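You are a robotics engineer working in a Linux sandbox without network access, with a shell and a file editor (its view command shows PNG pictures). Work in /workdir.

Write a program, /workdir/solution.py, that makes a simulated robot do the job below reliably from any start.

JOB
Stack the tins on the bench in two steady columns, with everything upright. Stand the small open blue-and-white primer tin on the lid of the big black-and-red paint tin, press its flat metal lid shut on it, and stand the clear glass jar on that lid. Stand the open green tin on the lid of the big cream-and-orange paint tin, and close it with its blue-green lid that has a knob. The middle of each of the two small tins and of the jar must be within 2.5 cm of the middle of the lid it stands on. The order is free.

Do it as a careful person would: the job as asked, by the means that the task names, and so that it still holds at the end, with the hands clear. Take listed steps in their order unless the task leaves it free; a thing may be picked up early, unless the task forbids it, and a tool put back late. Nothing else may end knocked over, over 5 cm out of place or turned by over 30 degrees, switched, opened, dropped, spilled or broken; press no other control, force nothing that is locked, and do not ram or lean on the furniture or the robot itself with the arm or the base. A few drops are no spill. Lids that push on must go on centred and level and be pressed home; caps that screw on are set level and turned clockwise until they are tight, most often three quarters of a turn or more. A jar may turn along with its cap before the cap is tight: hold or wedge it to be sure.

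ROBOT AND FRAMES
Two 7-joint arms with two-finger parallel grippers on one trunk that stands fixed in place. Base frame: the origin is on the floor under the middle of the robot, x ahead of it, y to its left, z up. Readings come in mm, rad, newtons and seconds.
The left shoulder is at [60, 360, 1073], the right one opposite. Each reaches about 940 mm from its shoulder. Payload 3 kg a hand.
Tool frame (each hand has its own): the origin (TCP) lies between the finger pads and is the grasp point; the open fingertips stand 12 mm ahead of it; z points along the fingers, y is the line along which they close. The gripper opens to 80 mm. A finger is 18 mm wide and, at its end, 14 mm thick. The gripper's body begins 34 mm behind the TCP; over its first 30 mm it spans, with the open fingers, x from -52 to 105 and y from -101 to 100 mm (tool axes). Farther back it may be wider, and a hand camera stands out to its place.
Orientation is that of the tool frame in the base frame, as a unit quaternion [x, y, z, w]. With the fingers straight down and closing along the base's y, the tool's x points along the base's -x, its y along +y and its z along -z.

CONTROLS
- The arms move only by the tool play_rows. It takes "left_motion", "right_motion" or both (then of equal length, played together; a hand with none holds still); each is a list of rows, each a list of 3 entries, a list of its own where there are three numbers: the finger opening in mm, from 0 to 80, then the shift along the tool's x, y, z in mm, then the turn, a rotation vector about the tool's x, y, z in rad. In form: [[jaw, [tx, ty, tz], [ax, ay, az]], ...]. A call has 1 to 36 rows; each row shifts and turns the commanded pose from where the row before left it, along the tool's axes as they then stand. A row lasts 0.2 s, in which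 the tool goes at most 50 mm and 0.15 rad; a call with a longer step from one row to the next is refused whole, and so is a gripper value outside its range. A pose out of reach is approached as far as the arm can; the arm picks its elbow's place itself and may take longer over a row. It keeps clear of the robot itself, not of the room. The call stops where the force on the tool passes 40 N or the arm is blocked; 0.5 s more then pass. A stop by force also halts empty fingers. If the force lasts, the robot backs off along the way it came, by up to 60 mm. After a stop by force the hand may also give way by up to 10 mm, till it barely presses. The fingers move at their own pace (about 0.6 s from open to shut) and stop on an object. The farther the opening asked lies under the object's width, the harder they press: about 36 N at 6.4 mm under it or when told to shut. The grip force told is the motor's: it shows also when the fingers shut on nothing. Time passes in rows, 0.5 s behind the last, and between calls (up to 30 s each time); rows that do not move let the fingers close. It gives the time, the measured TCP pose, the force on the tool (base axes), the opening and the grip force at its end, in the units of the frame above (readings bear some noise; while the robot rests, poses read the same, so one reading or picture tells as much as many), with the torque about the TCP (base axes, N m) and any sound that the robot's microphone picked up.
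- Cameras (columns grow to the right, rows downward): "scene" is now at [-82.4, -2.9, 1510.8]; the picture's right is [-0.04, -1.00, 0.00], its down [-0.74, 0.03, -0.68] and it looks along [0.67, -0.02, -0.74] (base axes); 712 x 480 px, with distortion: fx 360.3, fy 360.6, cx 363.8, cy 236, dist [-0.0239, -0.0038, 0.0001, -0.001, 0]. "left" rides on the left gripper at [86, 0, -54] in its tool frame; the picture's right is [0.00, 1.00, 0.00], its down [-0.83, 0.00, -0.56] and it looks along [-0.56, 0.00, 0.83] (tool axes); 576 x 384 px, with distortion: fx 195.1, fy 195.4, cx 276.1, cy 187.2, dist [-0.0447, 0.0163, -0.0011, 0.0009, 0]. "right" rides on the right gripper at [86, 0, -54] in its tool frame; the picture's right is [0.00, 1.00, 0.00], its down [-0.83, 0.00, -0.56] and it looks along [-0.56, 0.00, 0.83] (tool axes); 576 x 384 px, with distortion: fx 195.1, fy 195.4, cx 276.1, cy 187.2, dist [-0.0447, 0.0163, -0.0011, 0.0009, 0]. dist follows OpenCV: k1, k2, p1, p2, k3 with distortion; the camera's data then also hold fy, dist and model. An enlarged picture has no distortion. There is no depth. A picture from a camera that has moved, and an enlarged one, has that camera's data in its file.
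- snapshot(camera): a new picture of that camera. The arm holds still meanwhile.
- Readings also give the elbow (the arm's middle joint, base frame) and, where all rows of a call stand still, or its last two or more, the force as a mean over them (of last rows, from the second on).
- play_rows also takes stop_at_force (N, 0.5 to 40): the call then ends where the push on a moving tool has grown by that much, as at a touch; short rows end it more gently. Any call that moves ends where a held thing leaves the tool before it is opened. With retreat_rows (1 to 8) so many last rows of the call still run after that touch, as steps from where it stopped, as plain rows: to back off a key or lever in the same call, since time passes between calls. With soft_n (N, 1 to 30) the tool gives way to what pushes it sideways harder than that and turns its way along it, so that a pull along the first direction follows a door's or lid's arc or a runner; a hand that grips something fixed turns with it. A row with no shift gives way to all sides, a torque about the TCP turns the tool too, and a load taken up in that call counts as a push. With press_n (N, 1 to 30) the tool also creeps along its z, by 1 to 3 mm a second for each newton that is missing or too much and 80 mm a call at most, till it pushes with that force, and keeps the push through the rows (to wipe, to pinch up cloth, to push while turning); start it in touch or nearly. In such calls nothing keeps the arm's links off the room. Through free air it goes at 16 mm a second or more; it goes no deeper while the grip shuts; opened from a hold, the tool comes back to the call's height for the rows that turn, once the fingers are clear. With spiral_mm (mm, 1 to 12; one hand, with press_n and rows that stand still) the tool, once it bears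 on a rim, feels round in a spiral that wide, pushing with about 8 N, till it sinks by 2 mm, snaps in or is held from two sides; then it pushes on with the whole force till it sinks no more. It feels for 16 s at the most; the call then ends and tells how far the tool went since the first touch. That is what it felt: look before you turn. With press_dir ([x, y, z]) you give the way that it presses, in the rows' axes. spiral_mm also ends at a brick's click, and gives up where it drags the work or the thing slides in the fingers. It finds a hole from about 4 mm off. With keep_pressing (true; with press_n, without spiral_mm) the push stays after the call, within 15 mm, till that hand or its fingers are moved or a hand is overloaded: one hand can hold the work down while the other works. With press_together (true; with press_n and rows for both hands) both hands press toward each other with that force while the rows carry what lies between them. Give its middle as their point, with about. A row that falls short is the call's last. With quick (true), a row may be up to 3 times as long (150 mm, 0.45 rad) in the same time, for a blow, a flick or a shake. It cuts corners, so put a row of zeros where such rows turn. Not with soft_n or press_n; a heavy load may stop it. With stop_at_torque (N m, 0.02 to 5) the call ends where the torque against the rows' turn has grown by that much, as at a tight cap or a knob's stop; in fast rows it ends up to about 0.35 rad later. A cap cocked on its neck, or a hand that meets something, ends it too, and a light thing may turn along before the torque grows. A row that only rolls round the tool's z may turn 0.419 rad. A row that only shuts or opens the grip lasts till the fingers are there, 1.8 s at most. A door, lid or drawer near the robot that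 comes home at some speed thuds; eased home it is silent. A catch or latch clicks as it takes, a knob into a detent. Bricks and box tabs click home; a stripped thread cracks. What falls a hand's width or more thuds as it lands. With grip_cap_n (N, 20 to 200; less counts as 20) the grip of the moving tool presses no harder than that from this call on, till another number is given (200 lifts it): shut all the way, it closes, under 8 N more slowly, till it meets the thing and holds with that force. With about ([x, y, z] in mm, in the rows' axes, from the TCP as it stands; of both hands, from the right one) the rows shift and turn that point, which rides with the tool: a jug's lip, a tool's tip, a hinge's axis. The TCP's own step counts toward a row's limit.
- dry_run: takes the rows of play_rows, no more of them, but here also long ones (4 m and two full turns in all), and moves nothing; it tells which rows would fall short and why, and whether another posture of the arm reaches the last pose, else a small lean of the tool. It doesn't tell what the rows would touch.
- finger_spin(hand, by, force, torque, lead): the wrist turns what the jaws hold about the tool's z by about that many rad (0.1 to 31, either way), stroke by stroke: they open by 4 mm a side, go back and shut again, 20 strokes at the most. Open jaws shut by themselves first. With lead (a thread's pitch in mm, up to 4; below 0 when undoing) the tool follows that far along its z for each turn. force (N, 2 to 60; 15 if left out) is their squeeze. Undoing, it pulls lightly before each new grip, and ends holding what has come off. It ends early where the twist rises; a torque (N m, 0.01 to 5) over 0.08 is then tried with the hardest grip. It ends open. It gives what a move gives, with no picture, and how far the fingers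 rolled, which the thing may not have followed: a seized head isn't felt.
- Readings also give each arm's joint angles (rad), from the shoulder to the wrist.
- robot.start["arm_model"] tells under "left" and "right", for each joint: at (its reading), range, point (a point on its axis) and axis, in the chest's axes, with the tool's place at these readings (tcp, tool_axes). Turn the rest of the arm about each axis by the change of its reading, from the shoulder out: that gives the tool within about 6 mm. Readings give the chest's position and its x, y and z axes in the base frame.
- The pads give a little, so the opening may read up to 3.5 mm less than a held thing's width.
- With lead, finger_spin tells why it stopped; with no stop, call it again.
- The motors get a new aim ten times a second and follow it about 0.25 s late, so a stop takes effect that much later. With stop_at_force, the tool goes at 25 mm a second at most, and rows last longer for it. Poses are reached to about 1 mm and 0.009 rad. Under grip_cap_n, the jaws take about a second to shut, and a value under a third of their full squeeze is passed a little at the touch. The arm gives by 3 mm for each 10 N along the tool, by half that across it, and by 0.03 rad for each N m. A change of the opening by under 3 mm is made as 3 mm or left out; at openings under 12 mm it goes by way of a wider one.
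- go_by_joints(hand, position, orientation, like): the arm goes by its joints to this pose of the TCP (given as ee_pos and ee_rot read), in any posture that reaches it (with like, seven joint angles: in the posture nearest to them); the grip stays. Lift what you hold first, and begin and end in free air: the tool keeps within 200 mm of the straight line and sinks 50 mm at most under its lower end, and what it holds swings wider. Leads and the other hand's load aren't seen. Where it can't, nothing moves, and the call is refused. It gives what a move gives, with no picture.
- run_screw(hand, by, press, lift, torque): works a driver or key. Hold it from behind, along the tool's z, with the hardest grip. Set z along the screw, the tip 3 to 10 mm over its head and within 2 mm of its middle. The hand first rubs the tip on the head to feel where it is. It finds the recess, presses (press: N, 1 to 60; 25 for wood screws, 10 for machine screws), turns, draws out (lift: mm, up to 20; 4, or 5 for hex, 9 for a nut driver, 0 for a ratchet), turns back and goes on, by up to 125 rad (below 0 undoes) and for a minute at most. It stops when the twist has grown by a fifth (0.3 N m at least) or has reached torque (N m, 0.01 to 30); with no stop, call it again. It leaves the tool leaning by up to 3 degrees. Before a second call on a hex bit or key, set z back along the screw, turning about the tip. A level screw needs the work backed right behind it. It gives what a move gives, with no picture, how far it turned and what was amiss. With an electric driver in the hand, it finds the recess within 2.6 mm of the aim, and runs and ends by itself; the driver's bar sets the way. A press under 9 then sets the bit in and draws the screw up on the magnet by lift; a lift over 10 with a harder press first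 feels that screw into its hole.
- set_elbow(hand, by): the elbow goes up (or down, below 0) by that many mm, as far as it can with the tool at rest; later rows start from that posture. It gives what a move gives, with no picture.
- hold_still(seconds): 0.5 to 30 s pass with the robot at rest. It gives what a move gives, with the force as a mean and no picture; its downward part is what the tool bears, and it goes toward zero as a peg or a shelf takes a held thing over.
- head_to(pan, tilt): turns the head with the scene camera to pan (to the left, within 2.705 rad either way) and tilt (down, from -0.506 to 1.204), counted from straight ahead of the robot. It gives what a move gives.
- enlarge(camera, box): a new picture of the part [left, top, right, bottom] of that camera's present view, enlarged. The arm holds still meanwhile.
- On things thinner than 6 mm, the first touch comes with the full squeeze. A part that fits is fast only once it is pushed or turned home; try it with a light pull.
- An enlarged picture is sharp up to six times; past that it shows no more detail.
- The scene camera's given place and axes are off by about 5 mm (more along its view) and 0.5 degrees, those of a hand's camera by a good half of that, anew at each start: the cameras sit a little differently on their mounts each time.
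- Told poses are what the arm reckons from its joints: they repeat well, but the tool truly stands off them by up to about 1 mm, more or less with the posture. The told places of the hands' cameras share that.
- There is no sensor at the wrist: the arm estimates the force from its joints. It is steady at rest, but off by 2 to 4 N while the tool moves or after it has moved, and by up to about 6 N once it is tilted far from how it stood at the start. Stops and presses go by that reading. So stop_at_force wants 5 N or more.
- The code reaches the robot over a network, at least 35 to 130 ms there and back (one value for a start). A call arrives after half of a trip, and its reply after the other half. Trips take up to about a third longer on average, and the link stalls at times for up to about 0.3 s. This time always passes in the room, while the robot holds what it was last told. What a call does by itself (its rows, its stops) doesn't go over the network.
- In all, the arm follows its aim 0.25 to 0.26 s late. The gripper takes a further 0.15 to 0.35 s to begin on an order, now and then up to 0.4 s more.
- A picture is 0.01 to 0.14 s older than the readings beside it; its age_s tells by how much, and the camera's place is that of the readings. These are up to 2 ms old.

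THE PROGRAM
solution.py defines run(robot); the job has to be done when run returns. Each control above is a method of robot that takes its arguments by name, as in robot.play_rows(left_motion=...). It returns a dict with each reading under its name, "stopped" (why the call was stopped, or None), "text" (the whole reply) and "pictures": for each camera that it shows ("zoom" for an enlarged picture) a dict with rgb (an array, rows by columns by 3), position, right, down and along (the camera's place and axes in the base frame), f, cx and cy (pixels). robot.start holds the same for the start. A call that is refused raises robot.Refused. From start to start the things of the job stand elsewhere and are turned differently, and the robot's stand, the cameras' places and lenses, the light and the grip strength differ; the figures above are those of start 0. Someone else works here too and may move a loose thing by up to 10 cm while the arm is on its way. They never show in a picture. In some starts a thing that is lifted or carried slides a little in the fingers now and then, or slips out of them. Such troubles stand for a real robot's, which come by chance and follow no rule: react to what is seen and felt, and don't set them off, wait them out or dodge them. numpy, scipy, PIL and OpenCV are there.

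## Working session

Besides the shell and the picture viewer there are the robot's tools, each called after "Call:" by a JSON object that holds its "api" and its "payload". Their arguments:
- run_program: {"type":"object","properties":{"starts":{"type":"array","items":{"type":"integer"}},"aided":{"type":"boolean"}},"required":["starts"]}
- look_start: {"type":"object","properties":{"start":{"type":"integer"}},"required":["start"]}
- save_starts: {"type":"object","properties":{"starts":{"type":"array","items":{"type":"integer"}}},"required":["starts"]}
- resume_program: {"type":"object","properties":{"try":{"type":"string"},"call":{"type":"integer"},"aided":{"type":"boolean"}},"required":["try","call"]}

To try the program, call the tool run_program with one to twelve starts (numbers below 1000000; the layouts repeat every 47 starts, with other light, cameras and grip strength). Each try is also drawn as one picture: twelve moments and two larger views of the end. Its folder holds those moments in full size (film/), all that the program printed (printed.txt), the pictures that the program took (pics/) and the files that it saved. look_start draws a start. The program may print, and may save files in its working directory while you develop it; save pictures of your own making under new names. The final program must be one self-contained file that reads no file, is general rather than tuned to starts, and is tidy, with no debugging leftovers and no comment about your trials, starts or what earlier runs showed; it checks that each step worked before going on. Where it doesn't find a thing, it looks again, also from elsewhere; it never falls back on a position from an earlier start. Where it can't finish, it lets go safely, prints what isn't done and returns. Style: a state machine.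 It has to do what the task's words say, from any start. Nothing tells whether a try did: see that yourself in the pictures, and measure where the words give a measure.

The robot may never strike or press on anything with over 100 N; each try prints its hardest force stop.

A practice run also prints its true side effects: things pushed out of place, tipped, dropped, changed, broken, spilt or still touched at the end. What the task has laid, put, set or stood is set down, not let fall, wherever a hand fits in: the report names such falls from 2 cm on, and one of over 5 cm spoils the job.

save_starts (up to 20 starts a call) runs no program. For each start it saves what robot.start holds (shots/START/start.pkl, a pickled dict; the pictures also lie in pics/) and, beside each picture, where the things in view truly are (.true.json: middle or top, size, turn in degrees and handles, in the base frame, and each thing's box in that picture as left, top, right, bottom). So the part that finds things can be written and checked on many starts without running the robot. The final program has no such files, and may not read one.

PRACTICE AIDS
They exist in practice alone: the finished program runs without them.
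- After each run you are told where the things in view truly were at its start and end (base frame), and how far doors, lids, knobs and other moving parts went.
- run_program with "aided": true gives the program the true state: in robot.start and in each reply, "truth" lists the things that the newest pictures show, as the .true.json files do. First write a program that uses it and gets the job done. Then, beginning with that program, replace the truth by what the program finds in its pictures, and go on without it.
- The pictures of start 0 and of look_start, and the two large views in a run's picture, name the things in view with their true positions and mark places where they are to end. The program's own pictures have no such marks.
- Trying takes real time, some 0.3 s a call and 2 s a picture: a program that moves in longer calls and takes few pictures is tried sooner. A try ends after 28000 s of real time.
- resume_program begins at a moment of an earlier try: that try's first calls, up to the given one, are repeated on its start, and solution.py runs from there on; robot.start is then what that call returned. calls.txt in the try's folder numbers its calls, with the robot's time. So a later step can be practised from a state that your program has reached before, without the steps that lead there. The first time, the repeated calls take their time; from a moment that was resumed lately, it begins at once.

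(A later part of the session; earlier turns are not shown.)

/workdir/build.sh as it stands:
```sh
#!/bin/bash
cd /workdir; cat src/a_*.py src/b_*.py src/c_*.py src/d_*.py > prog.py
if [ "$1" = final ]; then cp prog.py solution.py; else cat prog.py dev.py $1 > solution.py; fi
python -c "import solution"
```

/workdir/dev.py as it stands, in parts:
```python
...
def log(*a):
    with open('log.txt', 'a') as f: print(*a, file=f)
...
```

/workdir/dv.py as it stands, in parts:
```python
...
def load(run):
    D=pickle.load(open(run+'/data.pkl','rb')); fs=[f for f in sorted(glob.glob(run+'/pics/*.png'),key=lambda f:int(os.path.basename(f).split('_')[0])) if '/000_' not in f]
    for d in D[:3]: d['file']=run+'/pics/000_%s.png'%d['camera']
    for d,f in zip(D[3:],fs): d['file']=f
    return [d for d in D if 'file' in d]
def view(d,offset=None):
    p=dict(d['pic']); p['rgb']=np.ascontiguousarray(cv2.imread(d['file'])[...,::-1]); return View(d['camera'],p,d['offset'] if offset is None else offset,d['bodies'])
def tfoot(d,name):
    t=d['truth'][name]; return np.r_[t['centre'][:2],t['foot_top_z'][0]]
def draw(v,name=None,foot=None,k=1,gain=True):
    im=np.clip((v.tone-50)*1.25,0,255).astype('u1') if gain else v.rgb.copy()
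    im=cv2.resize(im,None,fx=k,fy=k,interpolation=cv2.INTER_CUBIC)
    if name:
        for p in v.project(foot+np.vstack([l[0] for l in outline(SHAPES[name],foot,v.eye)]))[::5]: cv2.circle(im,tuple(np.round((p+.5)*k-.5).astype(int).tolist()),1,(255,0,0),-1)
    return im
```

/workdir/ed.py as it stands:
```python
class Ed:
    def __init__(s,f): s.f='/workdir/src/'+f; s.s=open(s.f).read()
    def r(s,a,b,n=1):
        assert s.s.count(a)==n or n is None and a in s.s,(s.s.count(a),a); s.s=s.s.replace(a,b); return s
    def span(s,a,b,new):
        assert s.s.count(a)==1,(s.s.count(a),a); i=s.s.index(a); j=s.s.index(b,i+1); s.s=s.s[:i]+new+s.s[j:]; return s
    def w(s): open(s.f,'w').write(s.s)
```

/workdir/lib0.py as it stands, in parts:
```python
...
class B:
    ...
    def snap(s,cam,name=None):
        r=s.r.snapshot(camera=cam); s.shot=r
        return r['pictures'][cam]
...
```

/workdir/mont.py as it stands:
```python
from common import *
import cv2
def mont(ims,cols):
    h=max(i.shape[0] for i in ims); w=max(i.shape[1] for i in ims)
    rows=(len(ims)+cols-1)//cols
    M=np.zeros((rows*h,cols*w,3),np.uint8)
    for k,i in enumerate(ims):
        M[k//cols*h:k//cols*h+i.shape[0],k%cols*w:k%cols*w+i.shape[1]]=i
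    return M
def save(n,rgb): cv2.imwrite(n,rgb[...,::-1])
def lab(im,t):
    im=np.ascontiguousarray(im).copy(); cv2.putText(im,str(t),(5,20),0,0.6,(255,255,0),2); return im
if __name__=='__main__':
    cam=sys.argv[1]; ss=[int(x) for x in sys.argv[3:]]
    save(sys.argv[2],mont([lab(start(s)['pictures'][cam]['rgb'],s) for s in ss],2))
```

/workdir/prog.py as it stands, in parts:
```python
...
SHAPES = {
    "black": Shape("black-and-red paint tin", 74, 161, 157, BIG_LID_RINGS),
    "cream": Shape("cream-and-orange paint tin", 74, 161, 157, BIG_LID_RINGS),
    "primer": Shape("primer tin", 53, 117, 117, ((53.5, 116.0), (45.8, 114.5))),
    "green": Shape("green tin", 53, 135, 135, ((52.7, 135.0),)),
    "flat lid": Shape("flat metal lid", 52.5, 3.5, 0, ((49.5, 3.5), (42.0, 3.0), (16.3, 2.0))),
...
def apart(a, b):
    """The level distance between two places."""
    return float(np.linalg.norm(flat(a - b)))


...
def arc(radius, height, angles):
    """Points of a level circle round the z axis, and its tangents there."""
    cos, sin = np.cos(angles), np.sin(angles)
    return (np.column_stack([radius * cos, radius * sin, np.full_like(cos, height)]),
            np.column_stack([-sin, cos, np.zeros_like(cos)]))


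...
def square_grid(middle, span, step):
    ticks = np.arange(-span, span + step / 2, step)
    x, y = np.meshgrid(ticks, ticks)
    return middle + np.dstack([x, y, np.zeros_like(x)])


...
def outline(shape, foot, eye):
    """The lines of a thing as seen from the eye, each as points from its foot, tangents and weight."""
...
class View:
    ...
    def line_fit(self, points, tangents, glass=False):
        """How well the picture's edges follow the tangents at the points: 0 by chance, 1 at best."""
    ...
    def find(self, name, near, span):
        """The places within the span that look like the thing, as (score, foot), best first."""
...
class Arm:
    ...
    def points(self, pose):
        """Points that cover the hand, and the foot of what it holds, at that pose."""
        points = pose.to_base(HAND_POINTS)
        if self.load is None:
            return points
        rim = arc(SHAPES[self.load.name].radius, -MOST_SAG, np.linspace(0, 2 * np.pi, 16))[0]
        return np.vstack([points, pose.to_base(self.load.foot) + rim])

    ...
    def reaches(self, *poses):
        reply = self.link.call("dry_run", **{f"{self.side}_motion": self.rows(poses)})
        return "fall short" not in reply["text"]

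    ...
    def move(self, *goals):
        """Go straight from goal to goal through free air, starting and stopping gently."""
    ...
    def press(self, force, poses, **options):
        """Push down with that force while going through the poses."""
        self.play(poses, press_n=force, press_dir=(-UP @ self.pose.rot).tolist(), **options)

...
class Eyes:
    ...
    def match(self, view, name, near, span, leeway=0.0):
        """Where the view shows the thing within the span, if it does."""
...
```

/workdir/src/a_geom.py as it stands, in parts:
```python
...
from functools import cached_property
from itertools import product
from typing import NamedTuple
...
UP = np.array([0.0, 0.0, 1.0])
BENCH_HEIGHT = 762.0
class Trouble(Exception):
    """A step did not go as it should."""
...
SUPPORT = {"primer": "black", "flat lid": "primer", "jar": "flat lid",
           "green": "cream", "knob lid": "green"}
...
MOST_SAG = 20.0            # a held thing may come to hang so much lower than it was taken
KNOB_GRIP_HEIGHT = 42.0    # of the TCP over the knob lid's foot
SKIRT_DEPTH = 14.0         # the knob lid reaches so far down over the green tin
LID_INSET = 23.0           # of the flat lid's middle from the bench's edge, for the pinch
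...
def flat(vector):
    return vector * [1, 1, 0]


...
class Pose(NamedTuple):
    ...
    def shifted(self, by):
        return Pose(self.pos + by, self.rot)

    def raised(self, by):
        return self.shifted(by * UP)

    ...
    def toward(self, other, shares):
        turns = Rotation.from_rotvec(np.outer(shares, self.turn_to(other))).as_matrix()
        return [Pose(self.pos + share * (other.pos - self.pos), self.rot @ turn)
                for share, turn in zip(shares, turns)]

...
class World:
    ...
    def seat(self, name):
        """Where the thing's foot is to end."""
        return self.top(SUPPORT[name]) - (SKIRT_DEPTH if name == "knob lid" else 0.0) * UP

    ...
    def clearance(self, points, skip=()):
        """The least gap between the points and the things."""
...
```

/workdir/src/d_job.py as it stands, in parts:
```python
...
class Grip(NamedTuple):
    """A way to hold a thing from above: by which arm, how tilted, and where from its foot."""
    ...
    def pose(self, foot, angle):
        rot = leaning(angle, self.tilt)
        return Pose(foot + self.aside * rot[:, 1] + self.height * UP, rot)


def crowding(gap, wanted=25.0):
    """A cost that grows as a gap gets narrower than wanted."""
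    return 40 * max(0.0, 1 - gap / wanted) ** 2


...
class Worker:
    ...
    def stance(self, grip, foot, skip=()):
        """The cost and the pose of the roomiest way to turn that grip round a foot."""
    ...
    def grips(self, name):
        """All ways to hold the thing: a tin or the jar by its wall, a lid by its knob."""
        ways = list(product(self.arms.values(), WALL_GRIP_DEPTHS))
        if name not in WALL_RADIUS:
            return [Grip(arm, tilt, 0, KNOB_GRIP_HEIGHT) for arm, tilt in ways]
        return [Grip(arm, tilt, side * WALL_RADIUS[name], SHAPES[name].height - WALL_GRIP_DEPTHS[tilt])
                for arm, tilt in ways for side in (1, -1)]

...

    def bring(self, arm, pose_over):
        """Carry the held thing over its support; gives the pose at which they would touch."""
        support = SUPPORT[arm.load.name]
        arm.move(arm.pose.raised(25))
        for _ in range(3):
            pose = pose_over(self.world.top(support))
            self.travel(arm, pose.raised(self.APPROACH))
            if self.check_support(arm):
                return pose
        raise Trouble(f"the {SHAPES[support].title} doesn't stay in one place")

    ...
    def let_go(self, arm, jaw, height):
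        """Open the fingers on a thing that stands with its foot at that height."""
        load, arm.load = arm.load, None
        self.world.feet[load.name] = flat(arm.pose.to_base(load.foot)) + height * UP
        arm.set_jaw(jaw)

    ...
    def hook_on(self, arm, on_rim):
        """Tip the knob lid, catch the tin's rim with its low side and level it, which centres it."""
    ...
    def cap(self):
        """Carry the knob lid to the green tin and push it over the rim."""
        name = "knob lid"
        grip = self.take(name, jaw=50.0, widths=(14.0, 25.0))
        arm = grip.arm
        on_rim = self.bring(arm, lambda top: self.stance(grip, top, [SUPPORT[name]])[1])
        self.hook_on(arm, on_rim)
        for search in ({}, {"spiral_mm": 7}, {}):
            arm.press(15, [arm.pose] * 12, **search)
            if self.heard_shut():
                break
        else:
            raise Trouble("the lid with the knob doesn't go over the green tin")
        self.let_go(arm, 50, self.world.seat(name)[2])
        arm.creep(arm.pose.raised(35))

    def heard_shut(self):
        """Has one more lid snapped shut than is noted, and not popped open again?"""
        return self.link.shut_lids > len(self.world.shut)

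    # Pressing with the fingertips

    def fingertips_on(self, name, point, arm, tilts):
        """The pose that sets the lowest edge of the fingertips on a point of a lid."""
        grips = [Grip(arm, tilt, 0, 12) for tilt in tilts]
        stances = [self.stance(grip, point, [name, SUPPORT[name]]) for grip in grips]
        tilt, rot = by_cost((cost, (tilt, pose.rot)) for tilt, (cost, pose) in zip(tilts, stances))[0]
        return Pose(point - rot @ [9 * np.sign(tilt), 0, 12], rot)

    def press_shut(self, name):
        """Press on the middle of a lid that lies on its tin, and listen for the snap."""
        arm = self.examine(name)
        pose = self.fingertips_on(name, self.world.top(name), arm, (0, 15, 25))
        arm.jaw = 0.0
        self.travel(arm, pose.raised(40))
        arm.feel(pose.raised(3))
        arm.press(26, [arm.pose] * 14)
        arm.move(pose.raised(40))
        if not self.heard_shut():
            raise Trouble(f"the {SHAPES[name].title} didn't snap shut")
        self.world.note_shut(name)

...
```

View /workdir/runs/019_start33/knob_side.png

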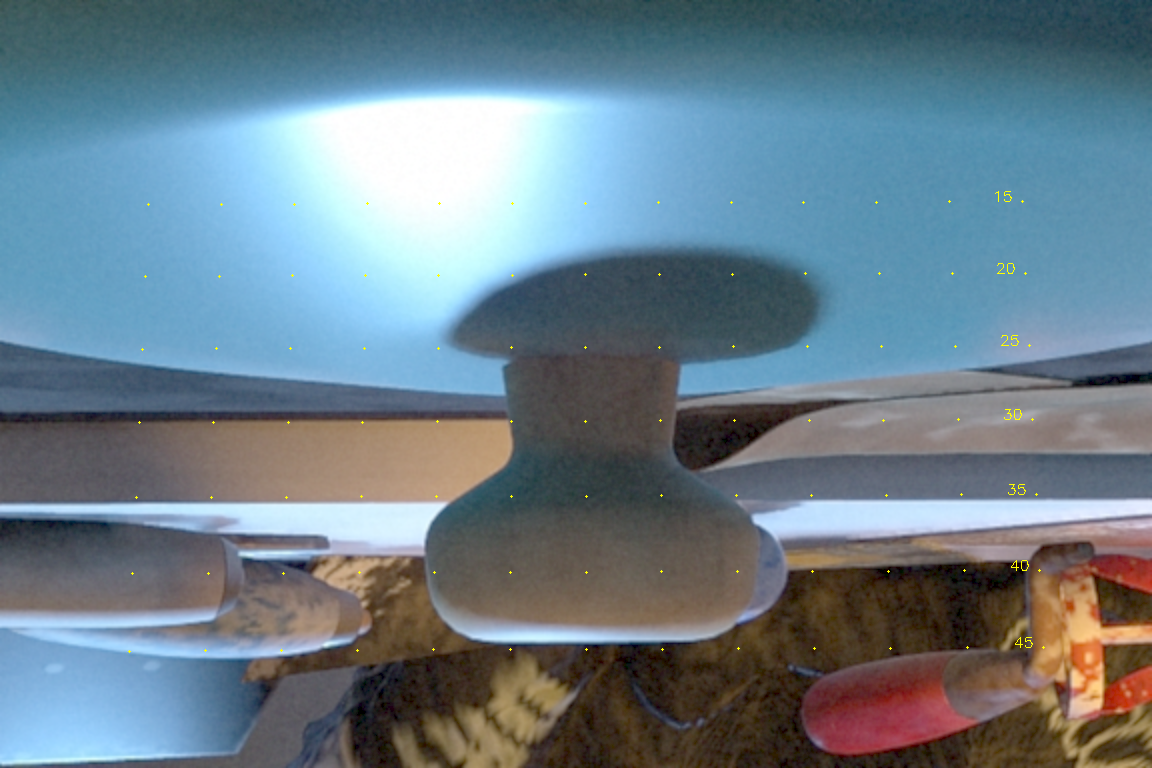

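```bash
cd /workdir && python - <<'E'
import glob,re,numpy as np
for f in sorted(glob.glob('runs/01[3-8]_*/log.txt')):
    st='';last='';drop=False
    for l in open(f):
        if l.startswith('STATE'): st=l.split()[1]
        if re.match(r'\s+#\d+ [\d.]+ [lr] ',l): last=l
        m=re.match(r'\s+TRUE (.*) (\[.*\]) -> (\[.*?\]) tilt',l)
        if m:
            a,b=np.array(eval(m[2])),np.array(eval(m[3]))
            if m[1]!='flat lid' and abs(a[2]-b[2])<3 and a[2]<831 and np.hypot(*(a-b)[:2])>15 or m[1] in('black','cream','timer') and np.hypot(*(a-b)[:2])>5:
                print(f[5:-8],st,m[1],a,b-a,re.sub(r' F .*','',last.strip()))
E
python - <<'E'
import pickle,cv2,numpy as np,glob
D=pickle.load(open('/workdir/runs/018_start26/data.pkl','rb'))
P=sorted(glob.glob('/workdir/runs/018_start26/pics/*.png'))
print(len(D),len(P))
for i,d in enumerate(D):
    if d['n'] in (226,227,228): print(i,d['n'],d['camera'],d['pic'].keys())
E
cat dv.py t20.py
```

```text
013_start25 stand_green green [ 680. -250.  829.] [-69.  -1.   0.] #122 216.3 r play 13 {'stop_at_force': 9.0} [686.5, -301.4, 924.1]
013_start30 stand_green green [ 272. -561.  829.] [ 17. -91.   0.] #138 220.9 r play 13 {'stop_at_force': 9.0} [271.3, -609.9, 924.8]
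013_start30 stand_green green [ 289. -652.  829.] [-21.  -8.   1.] #140 225.4 r play 3  [271.7, -609.6, 883.1]
013_start43 stand_green green [ 375. -248.  829.] [76.  7.  0.] #114 197.9 l play 13 {'stop_at_force': 9.0} [329.3, -275.8, 923.9]
015_start10 stand_green green [ 496. -316.  829.] [ 85. -36.   0.] #137 235.0 r play 13 {'stop_at_force': 9.0} [492.0, -265.0, 924.1]
015_start13 stand_jar jar [607. -58. 817.] [35. 80.  0.] #188 324.5 l play 14 {'stop_at_force': 9.0} [589.0, -86.5, 898.5]
016_start14 stand_jar jar [486.  16. 817.] [ 17. -94.   0.] #233 384.1 l play 14 {'stop_at_force': 9.0} [475.9, -18.3, 900.0]
016_start18 stand_green green [ 622. -177.  829.] [ 30. -53.   0.] #129 213.4 r play 12 {'stop_at_force': 9.0} [636.8, -225.8, 922.8]
016_start20 stand_jar jar [ 458. -106.  817.] [-11. -80.   0.] #188 315.8 l play 14 {'stop_at_force': 9.0} [433.6, -130.5, 899.2]
016_start21 stand_jar jar [618. -10. 817.] [ 20. -63.   0.] #195 320.0 l play 14 {'stop_at_force': 9.0} [600.3, -37.4, 899.0]
017_start17 stand_jar jar [ 630. -138.  817.] [22. 57.  0.] #195 326.5 l play 15 {'stop_at_force': 9.0} [623.6, -171.0, 893.6]
018_start27 stand_jar jar [608. -29. 817.] [-25. -48.   0.] #191 336.5 l play 15 {'stop_at_force': 9.0} [589.8, -59.4, 897.3]
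018_start29 stand_jar jar [ 582. -113.  817.] [ 25. -75.   0.] #190 329.3 l play 15 {'stop_at_force': 9.0} [562.3, -139.6, 894.8]
018_start31 stand_jar jar [585.  20. 817.] [ -5. -61.   0.] #246 348.7 l play 15 {'stop_at_force': 9.0} [566.1, -9.8, 896.6]
018_start36 stand_green green [ 642. -238.  829.] [-18.  66.   0.] #126 214.0 r play 12 {'stop_at_force': 9.0} [632.2, -187.8, 919.3]
94 94
57 226 left dict_keys(['position', 'right', 'down', 'along', 'f', 'cx', 'cy', 'age_s', 'rgb'])
58 227 left dict_keys(['position', 'right', 'down', 'along', 'f', 'cx', 'cy', 'fy', 'dist', 'model', 'age_s', 'rgb'])
59 228 scene dict_keys(['position', 'right', 'down', 'along', 'f', 'cx', 'cy', 'age_s', 'rgb'])
# offline access to the views of dev runs
import pickle,glob,json,os,sys,cv2,numpy as np
import prog
from prog import *
from mont import mont,save,lab
np.set_printoptions(precision=2,suppress=True,linewidth=190)
def load(run):
    D=pickle.load(open(run+'/data.pkl','rb')); fs=[f for f in sorted(glob.glob(run+'/pics/*.png'),key=lambda f:int(os.path.basename(f).split('_')[0])) if '/000_' not in f]
    for d in D[:3]: d['file']=run+'/pics/000_%s.png'%d['camera']
    for d,f in zip(D[3:],fs): d['file']=f
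    return [d for d in D if 'file' in d]
def view(d,offset=None):
    p=dict(d['pic']); p['rgb']=np.ascontiguousarray(cv2.imread(d['file'])[...,::-1]); return View(d['camera'],p,d['offset'] if offset is None else offset,d['bodies'])
def tfoot(d,name):
    t=d['truth'][name]; return np.r_[t['centre'][:2],t['foot_top_z'][0]]
def draw(v,name=None,foot=None,k=1,gain=True):
    im=np.clip((v.tone-50)*1.25,0,255).astype('u1') if gain else v.rgb.copy()
    im=cv2.resize(im,None,fx=k,fy=k,interpolation=cv2.INTER_CUBIC)
    if name:
        for p in v.project(foot+np.vstack([l[0] for l in outline(SHAPES[name],foot,v.eye)]))[::5]: cv2.circle(im,tuple(np.round((p+.5)*k-.5).astype(int).tolist()),1,(255,0,0),-1)
    return im
from dv import *
from multiprocessing import Pool
exec(open('t15.py').read().split('def parts')[0])
def one(run):
    cv2.setNumThreads(1)
    R=[]; D=load(run); off={d['camera']:d['offset'] for d in D}
    for d in D:
        if d['n']>260: break
        done=set()
        for k,near,span in d['finds']:
            if k not in d['truth'] or k in done: continue
            done.add(k)
            t=tfoot(d,k)
            if k in('black','cream'): t[2]=762
            if d['truth'][k]['tilt']>10: continue
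            d['offset']=off[d['camera']]
            v=scaled(d,0.5,near+SHAPES[k].height*UP); v.bodies=d['bodies']
            F=v.find(k,near,130); got=False
            for sc,f in F:
                e=np.linalg.norm(f-t); true=e<(15 if d['camera']=='scene' else 8)
                if true and got or not true and e<30: continue
                if not true and any(o!=k and abs(p[2]-f[2])<1 and apart(p,f)<0.8*(SHAPES[k].radius+SHAPES[o].radius) for o,p in [(o,np.r_[tfoot(d,o)[:2],762 if o in('black','cream') else tfoot(d,o)[2]]) for o in d['truth']]): continue
                got|=true
                R.append((k,'head' if d['camera']=='scene' else 'glance' if 'glance' in d['by'] else 'hand',near[2]>800,true,sc,e,run.split('start')[1],d['n']))
            if not got and np.linalg.norm(near-t)<span and 'sight' in d['by']: R.append((k,'head' if d['camera']=='scene' else 'hand',near[2]>800,True,0,0,run.split('start')[1],d['n']))
    return R
if __name__=='__main__':
    R=sum(Pool(8).map(one,sorted(glob.glob(sys.argv[1]))),[])
    for k in SHAPES:
        for c in('head','hand','glance'):
            for up in(False,True):
                T=sorted([r for r in R if r[:4]==(k,c,up,True)],key=lambda r:r[4]); F=sorted([r for r in R if r[:4]==(k,c,up,False)],key=lambda r:-r[4])
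                if T or F: print(k.ljust(8),c.ljust(6),'up' if up else '  ',str(len(T)).rjust(3),'T',' '.join('%.2f(%s#%d)'%(r[4],r[6],r[7]) for r in T[:3]),'med %.2f'%np.median([r[4] for r in T] or [0]),'err %.1f'%np.mean([r[5] for r in T] or [0]),'F',' '.join('%.2f(%s#%d)'%(r[4],r[6],r[7]) for r in F[:3]))
```

```bash
cd /workdir && cat mont.py; python - <<'E'
from dv import *
ims=[]
for run,ns in (('runs/018_start26',(226,228)),('runs/018_start29',(193,194,195,232))):
    for d in load(run):
        if d['n'] in ns:
            v=view(d); ims.append(cv2.resize(draw(v,'jar',tfoot(d,'jar')),(576,384)))
im=np.vstack([np.hstack(ims[i:i+2]) for i in (0,2,4)])
cv2.imwrite('/tmp/a.png',im[...,::-1])
E
grep -n "STATE stand_jar" -A16 runs/018_start29/log.txt | sed 's/ T \[[^]]*\]//; s/ q \[[^]]*\]//' | cut -c1-170 | sed -n 7,17p
```

```text
from common import *
import cv2
def mont(ims,cols):
    h=max(i.shape[0] for i in ims); w=max(i.shape[1] for i in ims)
    rows=(len(ims)+cols-1)//cols
    M=np.zeros((rows*h,cols*w,3),np.uint8)
    for k,i in enumerate(ims):
        M[k//cols*h:k//cols*h+i.shape[0],k%cols*w:k%cols*w+i.shape[1]]=i
    return M
def save(n,rgb): cv2.imwrite(n,rgb[...,::-1])
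def lab(im,t):
    im=np.ascontiguousarray(im).copy(); cv2.putText(im,str(t),(5,20),0,0.6,(255,255,0),2); return im
if __name__=='__main__':
    cam=sys.argv[1]; ss=[int(x) for x in sys.argv[3:]]
    save(sys.argv[2],mont([lab(start(s)['pictures'][cam]['rgb'],s) for s in ss],2))
229-    #187 325.2 l play 15  [558.2, -138.0, 965.1] F [1.3, -1.9, -0.3] w 38.0 0.0 
230-      #188 find glance left jar 30 pitch 1.15 0.37 0.37 0.01 0.01 0.00 [ 583.8 -114.7  762. ] err [ 1.8 -1.7]
231-      #189 find sight left jar 28 pitch 0.74 0.49 0.49 0.09 0.00 [ 586.4 -114.2  762. ] err [ 4.4 -1.2]
232-    #190 329.3 l play 15 {'stop_at_force': 9.0} [562.3, -139.6, 894.8] F [2.0, -1.1, 0.3] w 38.0 0.0 
233-        TRUE jar [582.0, -113.0, 817.0] -> [607.0, -188.0, 817.0] tilt 0 [762.0, 872.0]
234-      #191 fit jar 0.01 [-3.4 -2.   0. ] err [-23.9  71.8]
235-    #192 330.9 l play 4  [558.3, -139.3, 967.1] F [1.5, -1.5, 0.1] w 38.0 0.0 
236-      #193 find sight left jar 28 pitch 0.73 0.03 0.03 0.02 0.02 0.02 [ 591.8 -141.3  762. ] err [-15.2  46.7]
237-      #194 find sight left jar 130 pitch 1.17 0.33 0.07 0.03 0.02 0.01 [ 608.9 -189.   762. ] err [ 1.9 -1. ]
238-      #195 find sight scene jar 40 pitch 0.68 0.09 0.05 0.03 0.02 0.01 [ 611.3 -111.8  762. ] err [ 4.3 76.2]
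239-TROUBLE stand_jar the glass jar doesn't show where it was
```

View /tmp/a.png

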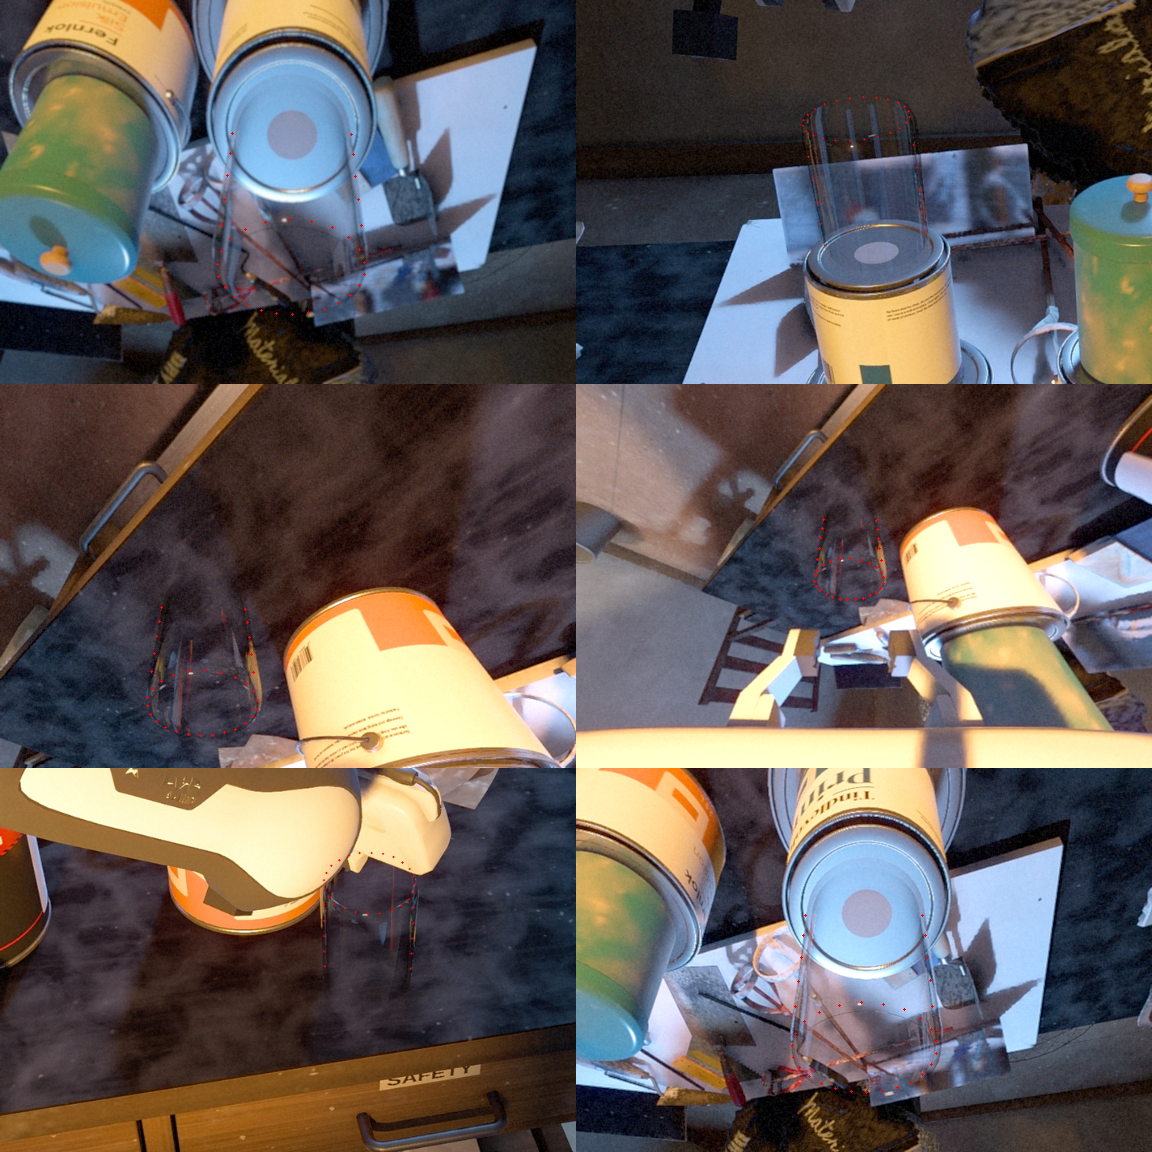

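```bash
cd /workdir && cat > t21.py <<'E'
from dv import *
from multiprocessing import Pool
full=np.linspace(0,2*np.pi,120,endpoint=False)
def one(run):
    cv2.setNumThreads(1); R=[]
    for d in load(run):
        for k,near,span in d['finds'][:1]:
            if k=='jar' and near[2]>900 and span==28 and tfoot(d,'jar')[2]>900:
                v=view(d); s,f=v.find('jar',near,28)[0]
                t=tfoot(d,'jar')
                L=[v.line_fit(f+p[None],tg,True).mean() for p,tg,w in outline(SHAPES['jar'],f,v.eye)]
                F=[]
                for g in (False,True):
                  for r in (32,34,35.5,37):
                    p,tg=arc(r,1,full); feet=square_grid(t,3,.5).reshape(-1,1,3)
                    F.append(v.line_fit(feet+p,tg,g).mean(1).max())
                R.append('%s %.2f err %s lines %s foot %s eye %s'%(run[5:],s,(f-t)[:2].round(0),np.array(L),np.array(F),np.array([apart(v.eye,t),v.eye[2]-t[2]]).round()))
    return R
if __name__=='__main__':
    for r in sum(Pool(6).map(one,sorted(glob.glob('runs/01[6-8]_*'))),[]): print(r)
E
python t21.py
```

```text
016_start12 0.41 err [ 3. -1.] lines [0.25 0.64 0.59] foot [0.18 0.41 0.56 0.59 0.19 0.4  0.54 0.56] eye [148. 227.]
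016_start14 0.53 err [ 1. -2.] lines [0.42 0.72 0.62] foot [0.22 0.47 0.66 0.65 0.35 0.48 0.58 0.63] eye [127. 243.]
016_start17 0.50 err [ 5. -0.] lines [0.35 0.64 0.75] foot [0.44 0.57 0.62 0.76 0.46 0.65 0.64 0.62] eye [147. 225.]
016_start18 0.49 err [4. 1.] lines [0.36 0.67 0.63] foot [0.34 0.5  0.61 0.7  0.36 0.58 0.61 0.62] eye [147. 227.]
016_start19 0.28 err [ 0. -3.] lines [0.12 0.56 0.52] foot [0.38 0.53 0.61 0.69 0.35 0.57 0.64 0.65] eye [152. 225.]
016_start20 0.45 err [ 3. -3.] lines [0.35 0.51 0.65] foot [0.44 0.58 0.6  0.56 0.35 0.4  0.45 0.48] eye [117. 257.]
016_start21 0.47 err [3. 2.] lines [0.31 0.7  0.65] foot [0.42 0.53 0.64 0.69 0.42 0.62 0.67 0.67] eye [151. 223.]
016_start7 0.25 err [ 5. -0.] lines [0.09 0.49 0.59] foot [0.38 0.49 0.51 0.67 0.32 0.47 0.52 0.54] eye [166. 206.]
017_start14 0.55 err [ 1. -2.] lines [0.43 0.72 0.69] foot [0.22 0.48 0.64 0.68 0.39 0.45 0.57 0.64] eye [125. 243.]
017_start15 0.33 err [3. 1.] lines [0.16 0.61 0.56] foot [0.43 0.51 0.62 0.68 0.33 0.5  0.58 0.6 ] eye [149. 226.]
017_start17 0.51 err [4. 0.] lines [0.38 0.63 0.69] foot [0.46 0.58 0.69 0.76 0.48 0.64 0.66 0.62] eye [148. 225.]
017_start22 0.32 err [ 3. -1.] lines [0.15 0.62 0.52] foot [0.41 0.55 0.62 0.69 0.33 0.54 0.61 0.63] eye [148. 226.]
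017_start23 0.26 err [ 4. -1.] lines [0.11 0.63 0.4 ] foot [0.42 0.53 0.63 0.72 0.39 0.59 0.63 0.63] eye [150. 224.]
017_start24 0.28 err [3. 0.] lines [0.11 0.63 0.53] foot [0.33 0.47 0.6  0.72 0.34 0.6  0.61 0.67] eye [162. 211.]
017_start4 0.50 err [ 4. -2.] lines [0.38 0.67 0.64] foot [0.28 0.45 0.65 0.66 0.29 0.47 0.55 0.57] eye [131. 242.]
017_start7 0.20 err [3. 0.] lines [0.06 0.43 0.56] foot [0.33 0.48 0.55 0.6  0.25 0.42 0.52 0.55] eye [165. 206.]
018_start26 0.24 err [ 4. -1.] lines [0.14 0.35 0.4 ] foot [0.23 0.45 0.53 0.69 0.2  0.42 0.49 0.49] eye [146. 223.]
018_start27 0.29 err [ 3. -2.] lines [0.15 0.61 0.39] foot [0.38 0.5  0.55 0.72 0.31 0.53 0.59 0.55] eye [163. 209.]
018_start29 0.36 err [4. 0.] lines [0.19 0.64 0.61] foot [0.39 0.47 0.52 0.68 0.36 0.52 0.52 0.55] eye [152. 223.]
018_start31 0.37 err [ 2. -2.] lines [0.24 0.69 0.4 ] foot [0.46 0.58 0.66 0.77 0.37 0.59 0.63 0.65] eye [159. 206.]
018_start33 0.36 err [ 3. -1.] lines [0.23 0.62 0.48] foot [0.39 0.53 0.61 0.68 0.3  0.51 0.61 0.64] eye [144. 224.]
018_start35 0.42 err [ 5. -1.] lines [0.29 0.63 0.57] foot [0.41 0.54 0.57 0.71 0.47 0.65 0.65 0.67] eye [148. 225.]
018_start36 0.47 err [ 2. -1.] lines [0.32 0.64 0.66] foot [0.33 0.55 0.64 0.73 0.36 0.63 0.67 0.66] eye [151. 226.]
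018_start37 0.46 err [ 3. -1.] lines [0.37 0.51 0.67] foot [0.2  0.38 0.61 0.59 0.24 0.44 0.53 0.58] eye [130. 240.]
```

```bash
cd /workdir && python - <<'E'
from ed import Ed
Ed('a_geom.py').r('''        return 0.38 if self.glass else 0.5
''','''        return 0.38 if self.glass else 0.5

    def rings_at(self, foot):
        """The circles to look for at that place: up on a lid, glass shows best by its foot."""
        return ((self.radius, 1.0),) if self.glass and is_above_bench(foot) else self.rings
''').r('''def leaning(angle, tilt):''','''def is_above_bench(foot):
    return foot[2] > BENCH_HEIGHT + 1


def leaning(angle, tilt):''').r('self.feet[name][2] > BENCH_HEIGHT + 1','is_above_bench(self.feet[name])').r('if foot[2] > BENCH_HEIGHT + 1 and','if is_above_bench(foot) and').w()
Ed('b_view.py').r('''    lines = [(*arc(*ring, full_turn), top_weight / len(shape.rings)) for ring in shape.rings]
''','''    rings = shape.rings_at(foot)
    lines = [(*arc(*ring, full_turn), top_weight / len(rings)) for ring in rings]
''').r('''        for radius, height in shape.rings:
''','''        rings = shape.rings_at(grid[0, 0])
        for radius, height in rings:
''').r('return scores / len(shape.rings)','return scores / len(rings)').w()
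E
./build.sh; cat > t22.py <<'E'
from dv import *
from multiprocessing import Pool
def one(run):
    cv2.setNumThreads(1); R=[]
    for d in load(run):
        for k,near,span in d['finds'][:1]:
            if k=='jar' and near[2]>900 and tfoot(d,'jar')[2]>900:
                v=view(d); t=tfoot(d,'jar'); t[2]=near[2]; F=v.find('jar',t+[12,-15,0],40); s,f=F[0]
                R.append('T%s %.2f %s'%(d['camera'][0],s,(f-t)[:2].round(0)))
            if k=='flat lid' and near[2]>900 and tfoot(d,'jar')[2]<900:
                v=view(d); R.append('F %.2f'%v.find('jar',near+3.5*UP,60)[0][0])
    return run[5:]+' '+' | '.join(R)
if __name__=='__main__':
    for r in Pool(6).map(one,sorted(glob.glob('runs/01[6-8]_*'))): print(r)
E
python t22.py
```

```text
016_start12 F 0.16 | F 0.19 | Tl 0.61 [ 5. -1.]
016_start14 F 0.35 | F 0.35 | F 0.36 | Tl 0.64 [ 2. -3.]
016_start17 F 0.11 | F 0.12 | Tl 0.67 [ 5. -0.]
016_start18 F 0.17 | F 0.16 | Tl 0.66 [5. 0.]
016_start19 F 0.20 | F 0.20 | Tl 0.59 [ 2. -3.]
016_start20 F 0.35 | F 0.35 | F 0.35 | Tl 0.51 [ 3. -3.]
016_start21 F 0.14 | F 0.19 | F 0.19 | Tl 0.67 [3. 2.]
016_start7 F 0.17 | F 0.13 | F 0.15 | Tl 0.52 [ 3. -0.] | Tl 0.50 [2. 1.] | Ts 0.59 [6. 6.]
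017_start14 F 0.34 | F 0.35 | Tl 0.66 [ 1. -3.]
017_start15 F 0.19 | F 0.20 | Tl 0.60 [2. 1.]
017_start17 F 0.14 | F 0.12 | F 0.14 | Tl 0.65 [ 5. -0.]
017_start22 F 0.18 | F 0.18 | Tl 0.60 [ 3. -1.]
017_start23 F 0.20 | F 0.22 | Tl 0.57 [ 4. -1.]
017_start24 F 0.18 | F 0.09 | Tl 0.61 [ 5. -1.]
017_start4 F 0.35 | F 0.33 | Tl 0.62 [ 4. -1.]
017_start7 F 0.13 | F 0.13 | Tl 0.52 [ 4. -1.] | Tl 0.52 [0. 1.] | Ts 0.60 [6. 5.]
018_start26 F 0.13 | F 0.15 | Tl 0.46 [ 6. -2.] | Tl 0.51 [ 2. -2.] | Ts 0.43 [4. 2.] | Tl 0.46 [ 5. -3.]
018_start27 F 0.22 | F 0.23 | F 0.20 | Tl 0.55 [ 5. -1.]
018_start29 F 0.11 | F 0.09 | F 0.12 | Tl 0.56 [ 3. -0.]
018_start31 F 0.24 | F 0.24 | F 0.26 | Tl 0.58 [ 1. -4.]
018_start33 F 0.21 | F 0.20 | Tl 0.59 [ 3. -1.]
018_start35 F 0.19 | F 0.17 | Tl 0.65 [ 6. -2.]
018_start36 F 0.34 | F 0.35 | Tl 0.67 [ 4. -2.]
018_start37 F 0.37 | F 0.36 | Tl 0.60 [ 4. -3.]
```

```bash
cd /workdir && python - <<'E'
from ed import Ed
Ed('a_geom.py').r('((self.radius, 1.0),)','((self.radius, 4.0),)').r('from itertools import product','from itertools import product, takewhile').r(
"KNOB_GRIP_HEIGHT = 42.0    # of the TCP over the knob lid's foot\n","DOME_HEIGHT = 27.5         # of the knob lid without its knob\n").w()
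Ed('d_job.py').r('''            return [Grip(arm, tilt, 0, KNOB_GRIP_HEIGHT) for arm, tilt in ways]
''','''            return [Grip(arm, tilt, 0, DOME_HEIGHT - leaning(0, tilt)[2] @ lowest_tip(tilt))
                    for arm, tilt in ways]
''').r('''def crowding(gap''','''def lowest_tip(tilt):
    """The middle of the lowest edge of the fingertips at that tilt, in the tool's axes."""
    return np.array([9 * np.sign(tilt), 0, 12])


def crowding(gap''').r('rot @ [9 * np.sign(tilt), 0, 12]','rot @ lowest_tip(tilt)').r('''    def bring(self, arm, pose_over):''','''    def carry_low(self, arm):
        """Carry the held thing toward its column just over the bench, where it hasn't far to fall."""
        start = arm.pose.raised(30)
        goal = start.shifted(flat(self.world.seat(arm.load.name) - start.pos))
        way = list(takewhile(lambda pose: self.world.clearance(arm.points(pose)) > 40,
                             start.toward(goal, np.linspace(0, 1, 30))))
        if way and arm.reaches(start, way[-1]):
            arm.move(start, way[-1])

    def bring(self, arm, pose_over):''').span('''        on_rim = self.bring(arm, lambda top: self.stance(grip, top, [SUPPORT[name]])[1])
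''','''        self.let_go(arm, 50,''','''        self.carry_low(arm)
        self.hook_on(arm, self.bring(arm, lambda top: self.stance(grip, top, [SUPPORT[name]])[1]))
        if not self.press_home(arm, 15):
            raise Trouble("the lid with the knob doesn't go over the green tin")
''').span('''    def heard_shut(self):''','''    def fingertips_on''','''    # Pressing

    def press_home(self, arm, force):
        """Press a lid down, feeling round for its seat if need be; tells whether it snapped shut."""
        for search in ({}, {"spiral_mm": 7}, {}):
            arm.press(force, [arm.pose] * 14, **search)
            if self.link.shut_lids > len(self.world.shut):
                return True
        return False

''').r('''        arm.press(26, [arm.pose] * 14)
        arm.move(pose.raised(40))
        if not self.heard_shut():
''','''        is_shut = self.press_home(arm, 26)
        arm.move(arm.pose.raised(40))
        if not is_shut:
''').r("Press on the middle of a lid that lies on its tin, and listen for the snap.","Press with the fingertips on the middle of a lid that lies on its tin.").w()
E
cat > x_fault.py <<'E'

# fault: the V-push stops short
_feel = Arm.feel
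def feel(self, goal, force=9.0, stride=5.0):
    if self.is_level and self.jaw == 64:
        goal = goal.shifted(-SHORT * goal.rot[:, 2])
    return _feel(self, goal, force, stride)
Arm.feel = feel
_run2 = run
def run(robot):
    global SHORT
    SHORT = 8 + int(abs(robot.start['pictures']['scene']['cx']) * 10) % 7
    print('SHORT', SHORT)
    _run2(robot)
E
./build.sh x_fault.py
```

```text
(no output)
```

Call:
{"api": "run_program", "payload": {"starts": [31,38,39,40], "aided": true}}

```text
start 31: the program ran to its end; ended at 644 s after 439 calls; force stops 0; side effects: none; picture: runs/020_start31/film.png
truly, at the start (base frame, mm): primer tin middle [726.0, 329.0, 820.0], turned 64.0 degrees; lid middle [760.0, 50.0, 921.0], turned -90.0 degrees; lid middle [600.0, 350.0, 764.0], turned -90.0 degrees; brush jar middle [585.0, 20.0, 817.0], turned 100.0 degrees; spacer tin middle [583.0, -232.0, 829.0], turned 76.0 degrees; lid middle [754.0, -156.0, 921.0], turned 103.0 degrees; lid middle [620.0, -450.0, 784.0], turned -90.0 degrees
truly, at the end (base frame, mm): primer tin middle [759.0, 48.0, 981.0], turned 23.0 degrees; lid middle [760.0, 50.0, 921.0], turned -90.0 degrees; lid middle [745.0, 18.0, 1041.0], turned -116.0 degrees; brush jar middle [585.0, 20.0, 817.0], turned 100.0 degrees; spacer tin middle [756.0, -154.0, 990.0], turned 86.0 degrees; lid middle [754.0, -156.0, 921.0], turned 103.0 degrees; lid middle [756.0, -154.0, 1066.0], turned -64.0 degrees
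truly, parts that move: dial turns from 0 (shut) to 355 (open) degrees: 0 at the start, 0 to 0 on the way, 0 at the end; fixings drawer slides from 0 (shut) to 330 (open) mm: 0 at the start, 0 to 0 on the way, 0 at the end; safety drawer slides from 0 (shut) to 330 (open) mm: 0 at the start, 0 to 0 on the way, 0 at the end
SHORT 13
PRESS_FLAT_LID: the flat metal lid didn't snap shut
PRESS_FLAT_LID: the flat metal lid didn't snap shut
PRESS_FLAT_LID: the flat metal lid didn't snap shut
PRESS_FLAT_LID: the flat metal lid didn't snap shut
PRESS_FLAT_LID: the flat metal lid didn't snap shut
PRESS_FLAT_LID: the flat metal lid didn't snap shut
Not done: the flat metal lid isn't in place on the primer tin.
Not done: the glass jar isn't in place on the flat metal lid.

start 38: the program ran to its end; ended at 633 s after 434 calls; force stops 0; side effects: spacer tin/cap on the floor; picture: runs/020_start38/film.png
truly, at the start (base frame, mm): primer tin middle [717.0, 432.0, 820.0], turned 179.0 degrees; lid middle [760.0, 100.0, 921.0], turned -90.0 degrees; lid middle [600.0, 400.0, 764.0], turned -90.0 degrees; brush jar middle [573.0, -127.0, 817.0], turned 18.0 degrees; spacer tin middle [692.0, -251.0, 829.0], turned -103.0 degrees; lid middle [780.0, -76.0, 921.0], turned 88.0 degrees; lid middle [620.0, -400.0, 784.0], turned -90.0 degrees; dial middle [580.0, 160.0, 810.0], turned to 0.0 degrees (shut 0.0, open 355.0); setting timer middle [580.0, 160.0, 779.0], turned -90.0 degrees
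truly, at the end (base frame, mm): primer tin middle [759.0, 98.0, 981.0], turned 169.0 degrees; lid middle [760.0, 100.0, 921.0], turned -90.0 degrees; lid middle [743.0, 73.0, 1041.0], turned -121.0 degrees; brush jar middle [573.0, -127.0, 817.0], turned 18.0 degrees; spacer tin middle [782.0, -76.0, 990.0], turned -113.0 degrees; lid middle [780.0, -76.0, 921.0], turned 88.0 degrees; lid middle [205.0, -267.0, 23.0], turned -113.0 degrees
truly, parts that move: dial turns from 0 (shut) to 355 (open) degrees: 0 at the start, 0 to 0 on the way, 0 at the end; fixings drawer slides from 0 (shut) to 330 (open) mm: 0 at the start, 0 to 0 on the way, 0 at the end; safety drawer slides from 0 (shut) to 330 (open) mm: 0 at the start, 0 to 0 on the way, 0 at the end; tiling drawer slides from 0 (shut) to 330 (open) mm: 0 at the start, 0 to 0 on the way, 0 at the end
SHORT 13
PRESS_FLAT_LID: the flat metal lid didn't snap shut
PRESS_FLAT_LID: the flat metal lid didn't snap shut
PRESS_FLAT_LID: the flat metal lid didn't snap shut
PRESS_FLAT_LID: the flat metal lid didn't snap shut
PRESS_FLAT_LID: the flat metal lid didn't snap shut
PRESS_FLAT_LID: the flat metal lid didn't snap shut
CAP_GREEN: the lid with the knob left the fingers
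CAP_GREEN: the lid with the knob left the fingers
Not done: the flat metal lid isn't in place on the primer tin.
Not done: the glass jar isn't in place on the flat metal lid.
Not done: the lid with the knob isn't in place on the green tin.

start 39: the program ran to its end; ended at 435 s after 268 calls; force stops 0; side effects: none; picture: runs/020_start39/film.png
truly, at the start (base frame, mm): primer tin middle [732.0, 469.0, 820.0], turned -18.0 degrees; lid middle [742.0, 254.0, 921.0], turned 172.0 degrees; lid middle [600.0, 400.0, 764.0], turned -90.0 degrees; brush jar middle [557.0, 39.0, 817.0], turned -163.0 degrees; spacer tin middle [628.0, -260.0, 829.0], turned 12.0 degrees; lid middle [780.0, -100.0, 921.0], turned -90.0 degrees; lid middle [620.0, -400.0, 784.0], turned -90.0 degrees; emulsion tin middle [780.0, -100.0, 840.0], turned -90.0 degrees; masonry paint tin middle [742.0, 254.0, 840.0], turned 172.0 degrees; dial middle [580.0, 160.0, 810.0], turned to 0.0 degrees (shut 0.0, open 355.0)
truly, at the end (base frame, mm): primer tin middle [742.0, 258.0, 981.0], turned -36.0 degrees; lid middle [742.0, 254.0, 921.0], turned 172.0 degrees; lid middle [743.0, 260.0, 1041.0], turned -106.0 degrees; brush jar middle [754.0, 264.0, 1098.0], turned -117.0 degrees; spacer tin middle [782.0, -104.0, 990.0], turned -1.0 degrees; lid middle [780.0, -100.0, 921.0], turned -90.0 degrees; lid middle [783.0, -104.0, 1066.0], turned -66.0 degrees
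truly, parts that move: dial turns from 0 (shut) to 355 (open) degrees: 0 at the start, 0 to 0 on the way, 0 at the end; fixings drawer slides from 0 (shut) to 330 (open) mm: 0 at the start, 0 to 0 on the way, 0 at the end; safety drawer slides from 0 (shut) to 330 (open) mm: 0 at the start, 0 to 0 on the way, 0 at the end; tiling drawer slides from 0 (shut) to 330 (open) mm: 0 at the start, 0 to 0 on the way, 0 at the end
SHORT 13
PRESS_FLAT_LID: the flat metal lid didn't snap shut

start 40: the program ran to its end; ended at 448 s after 251 calls; force stops 0; side effects: none; picture: runs/020_start40/film.png
truly, at the start (base frame, mm): primer tin middle [787.0, 380.0, 820.0], turned 136.0 degrees; lid middle [760.0, 100.0, 921.0], turned -90.0 degrees; lid middle [600.0, 400.0, 764.0], turned -90.0 degrees; brush jar middle [590.0, -14.0, 817.0], turned 74.0 degrees; spacer tin middle [601.0, -236.0, 829.0], turned -132.0 degrees; lid middle [780.0, -100.0, 921.0], turned -90.0 degrees; lid middle [620.0, -400.0, 784.0], turned -90.0 degrees
truly, at the end (base frame, mm): primer tin middle [761.0, 100.0, 981.0], turned 136.0 degrees; lid middle [760.0, 100.0, 921.0], turned -90.0 degrees; lid middle [761.0, 100.0, 1042.0], turned -118.0 degrees; brush jar middle [763.0, 99.0, 1098.0], turned 63.0 degrees; spacer tin middle [779.0, -97.0, 990.0], turned -107.0 degrees; lid middle [780.0, -100.0, 921.0], turned -90.0 degrees; lid middle [780.0, -97.0, 1065.0], turned -66.0 degrees
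truly, parts that move: dial turns from 0 (shut) to 355 (open) degrees: 0 at the start, 0 to 0 on the way, 0 at the end; fixings drawer slides from 0 (shut) to 330 (open) mm: 0 at the start, 0 to 0 on the way, 0 at the end; safety drawer slides from 0 (shut) to 330 (open) mm: 0 at the start, 0 to 0 on the way, 0 at the end
SHORT 13
PRESS_FLAT_LID: the flat metal lid didn't snap shut
```

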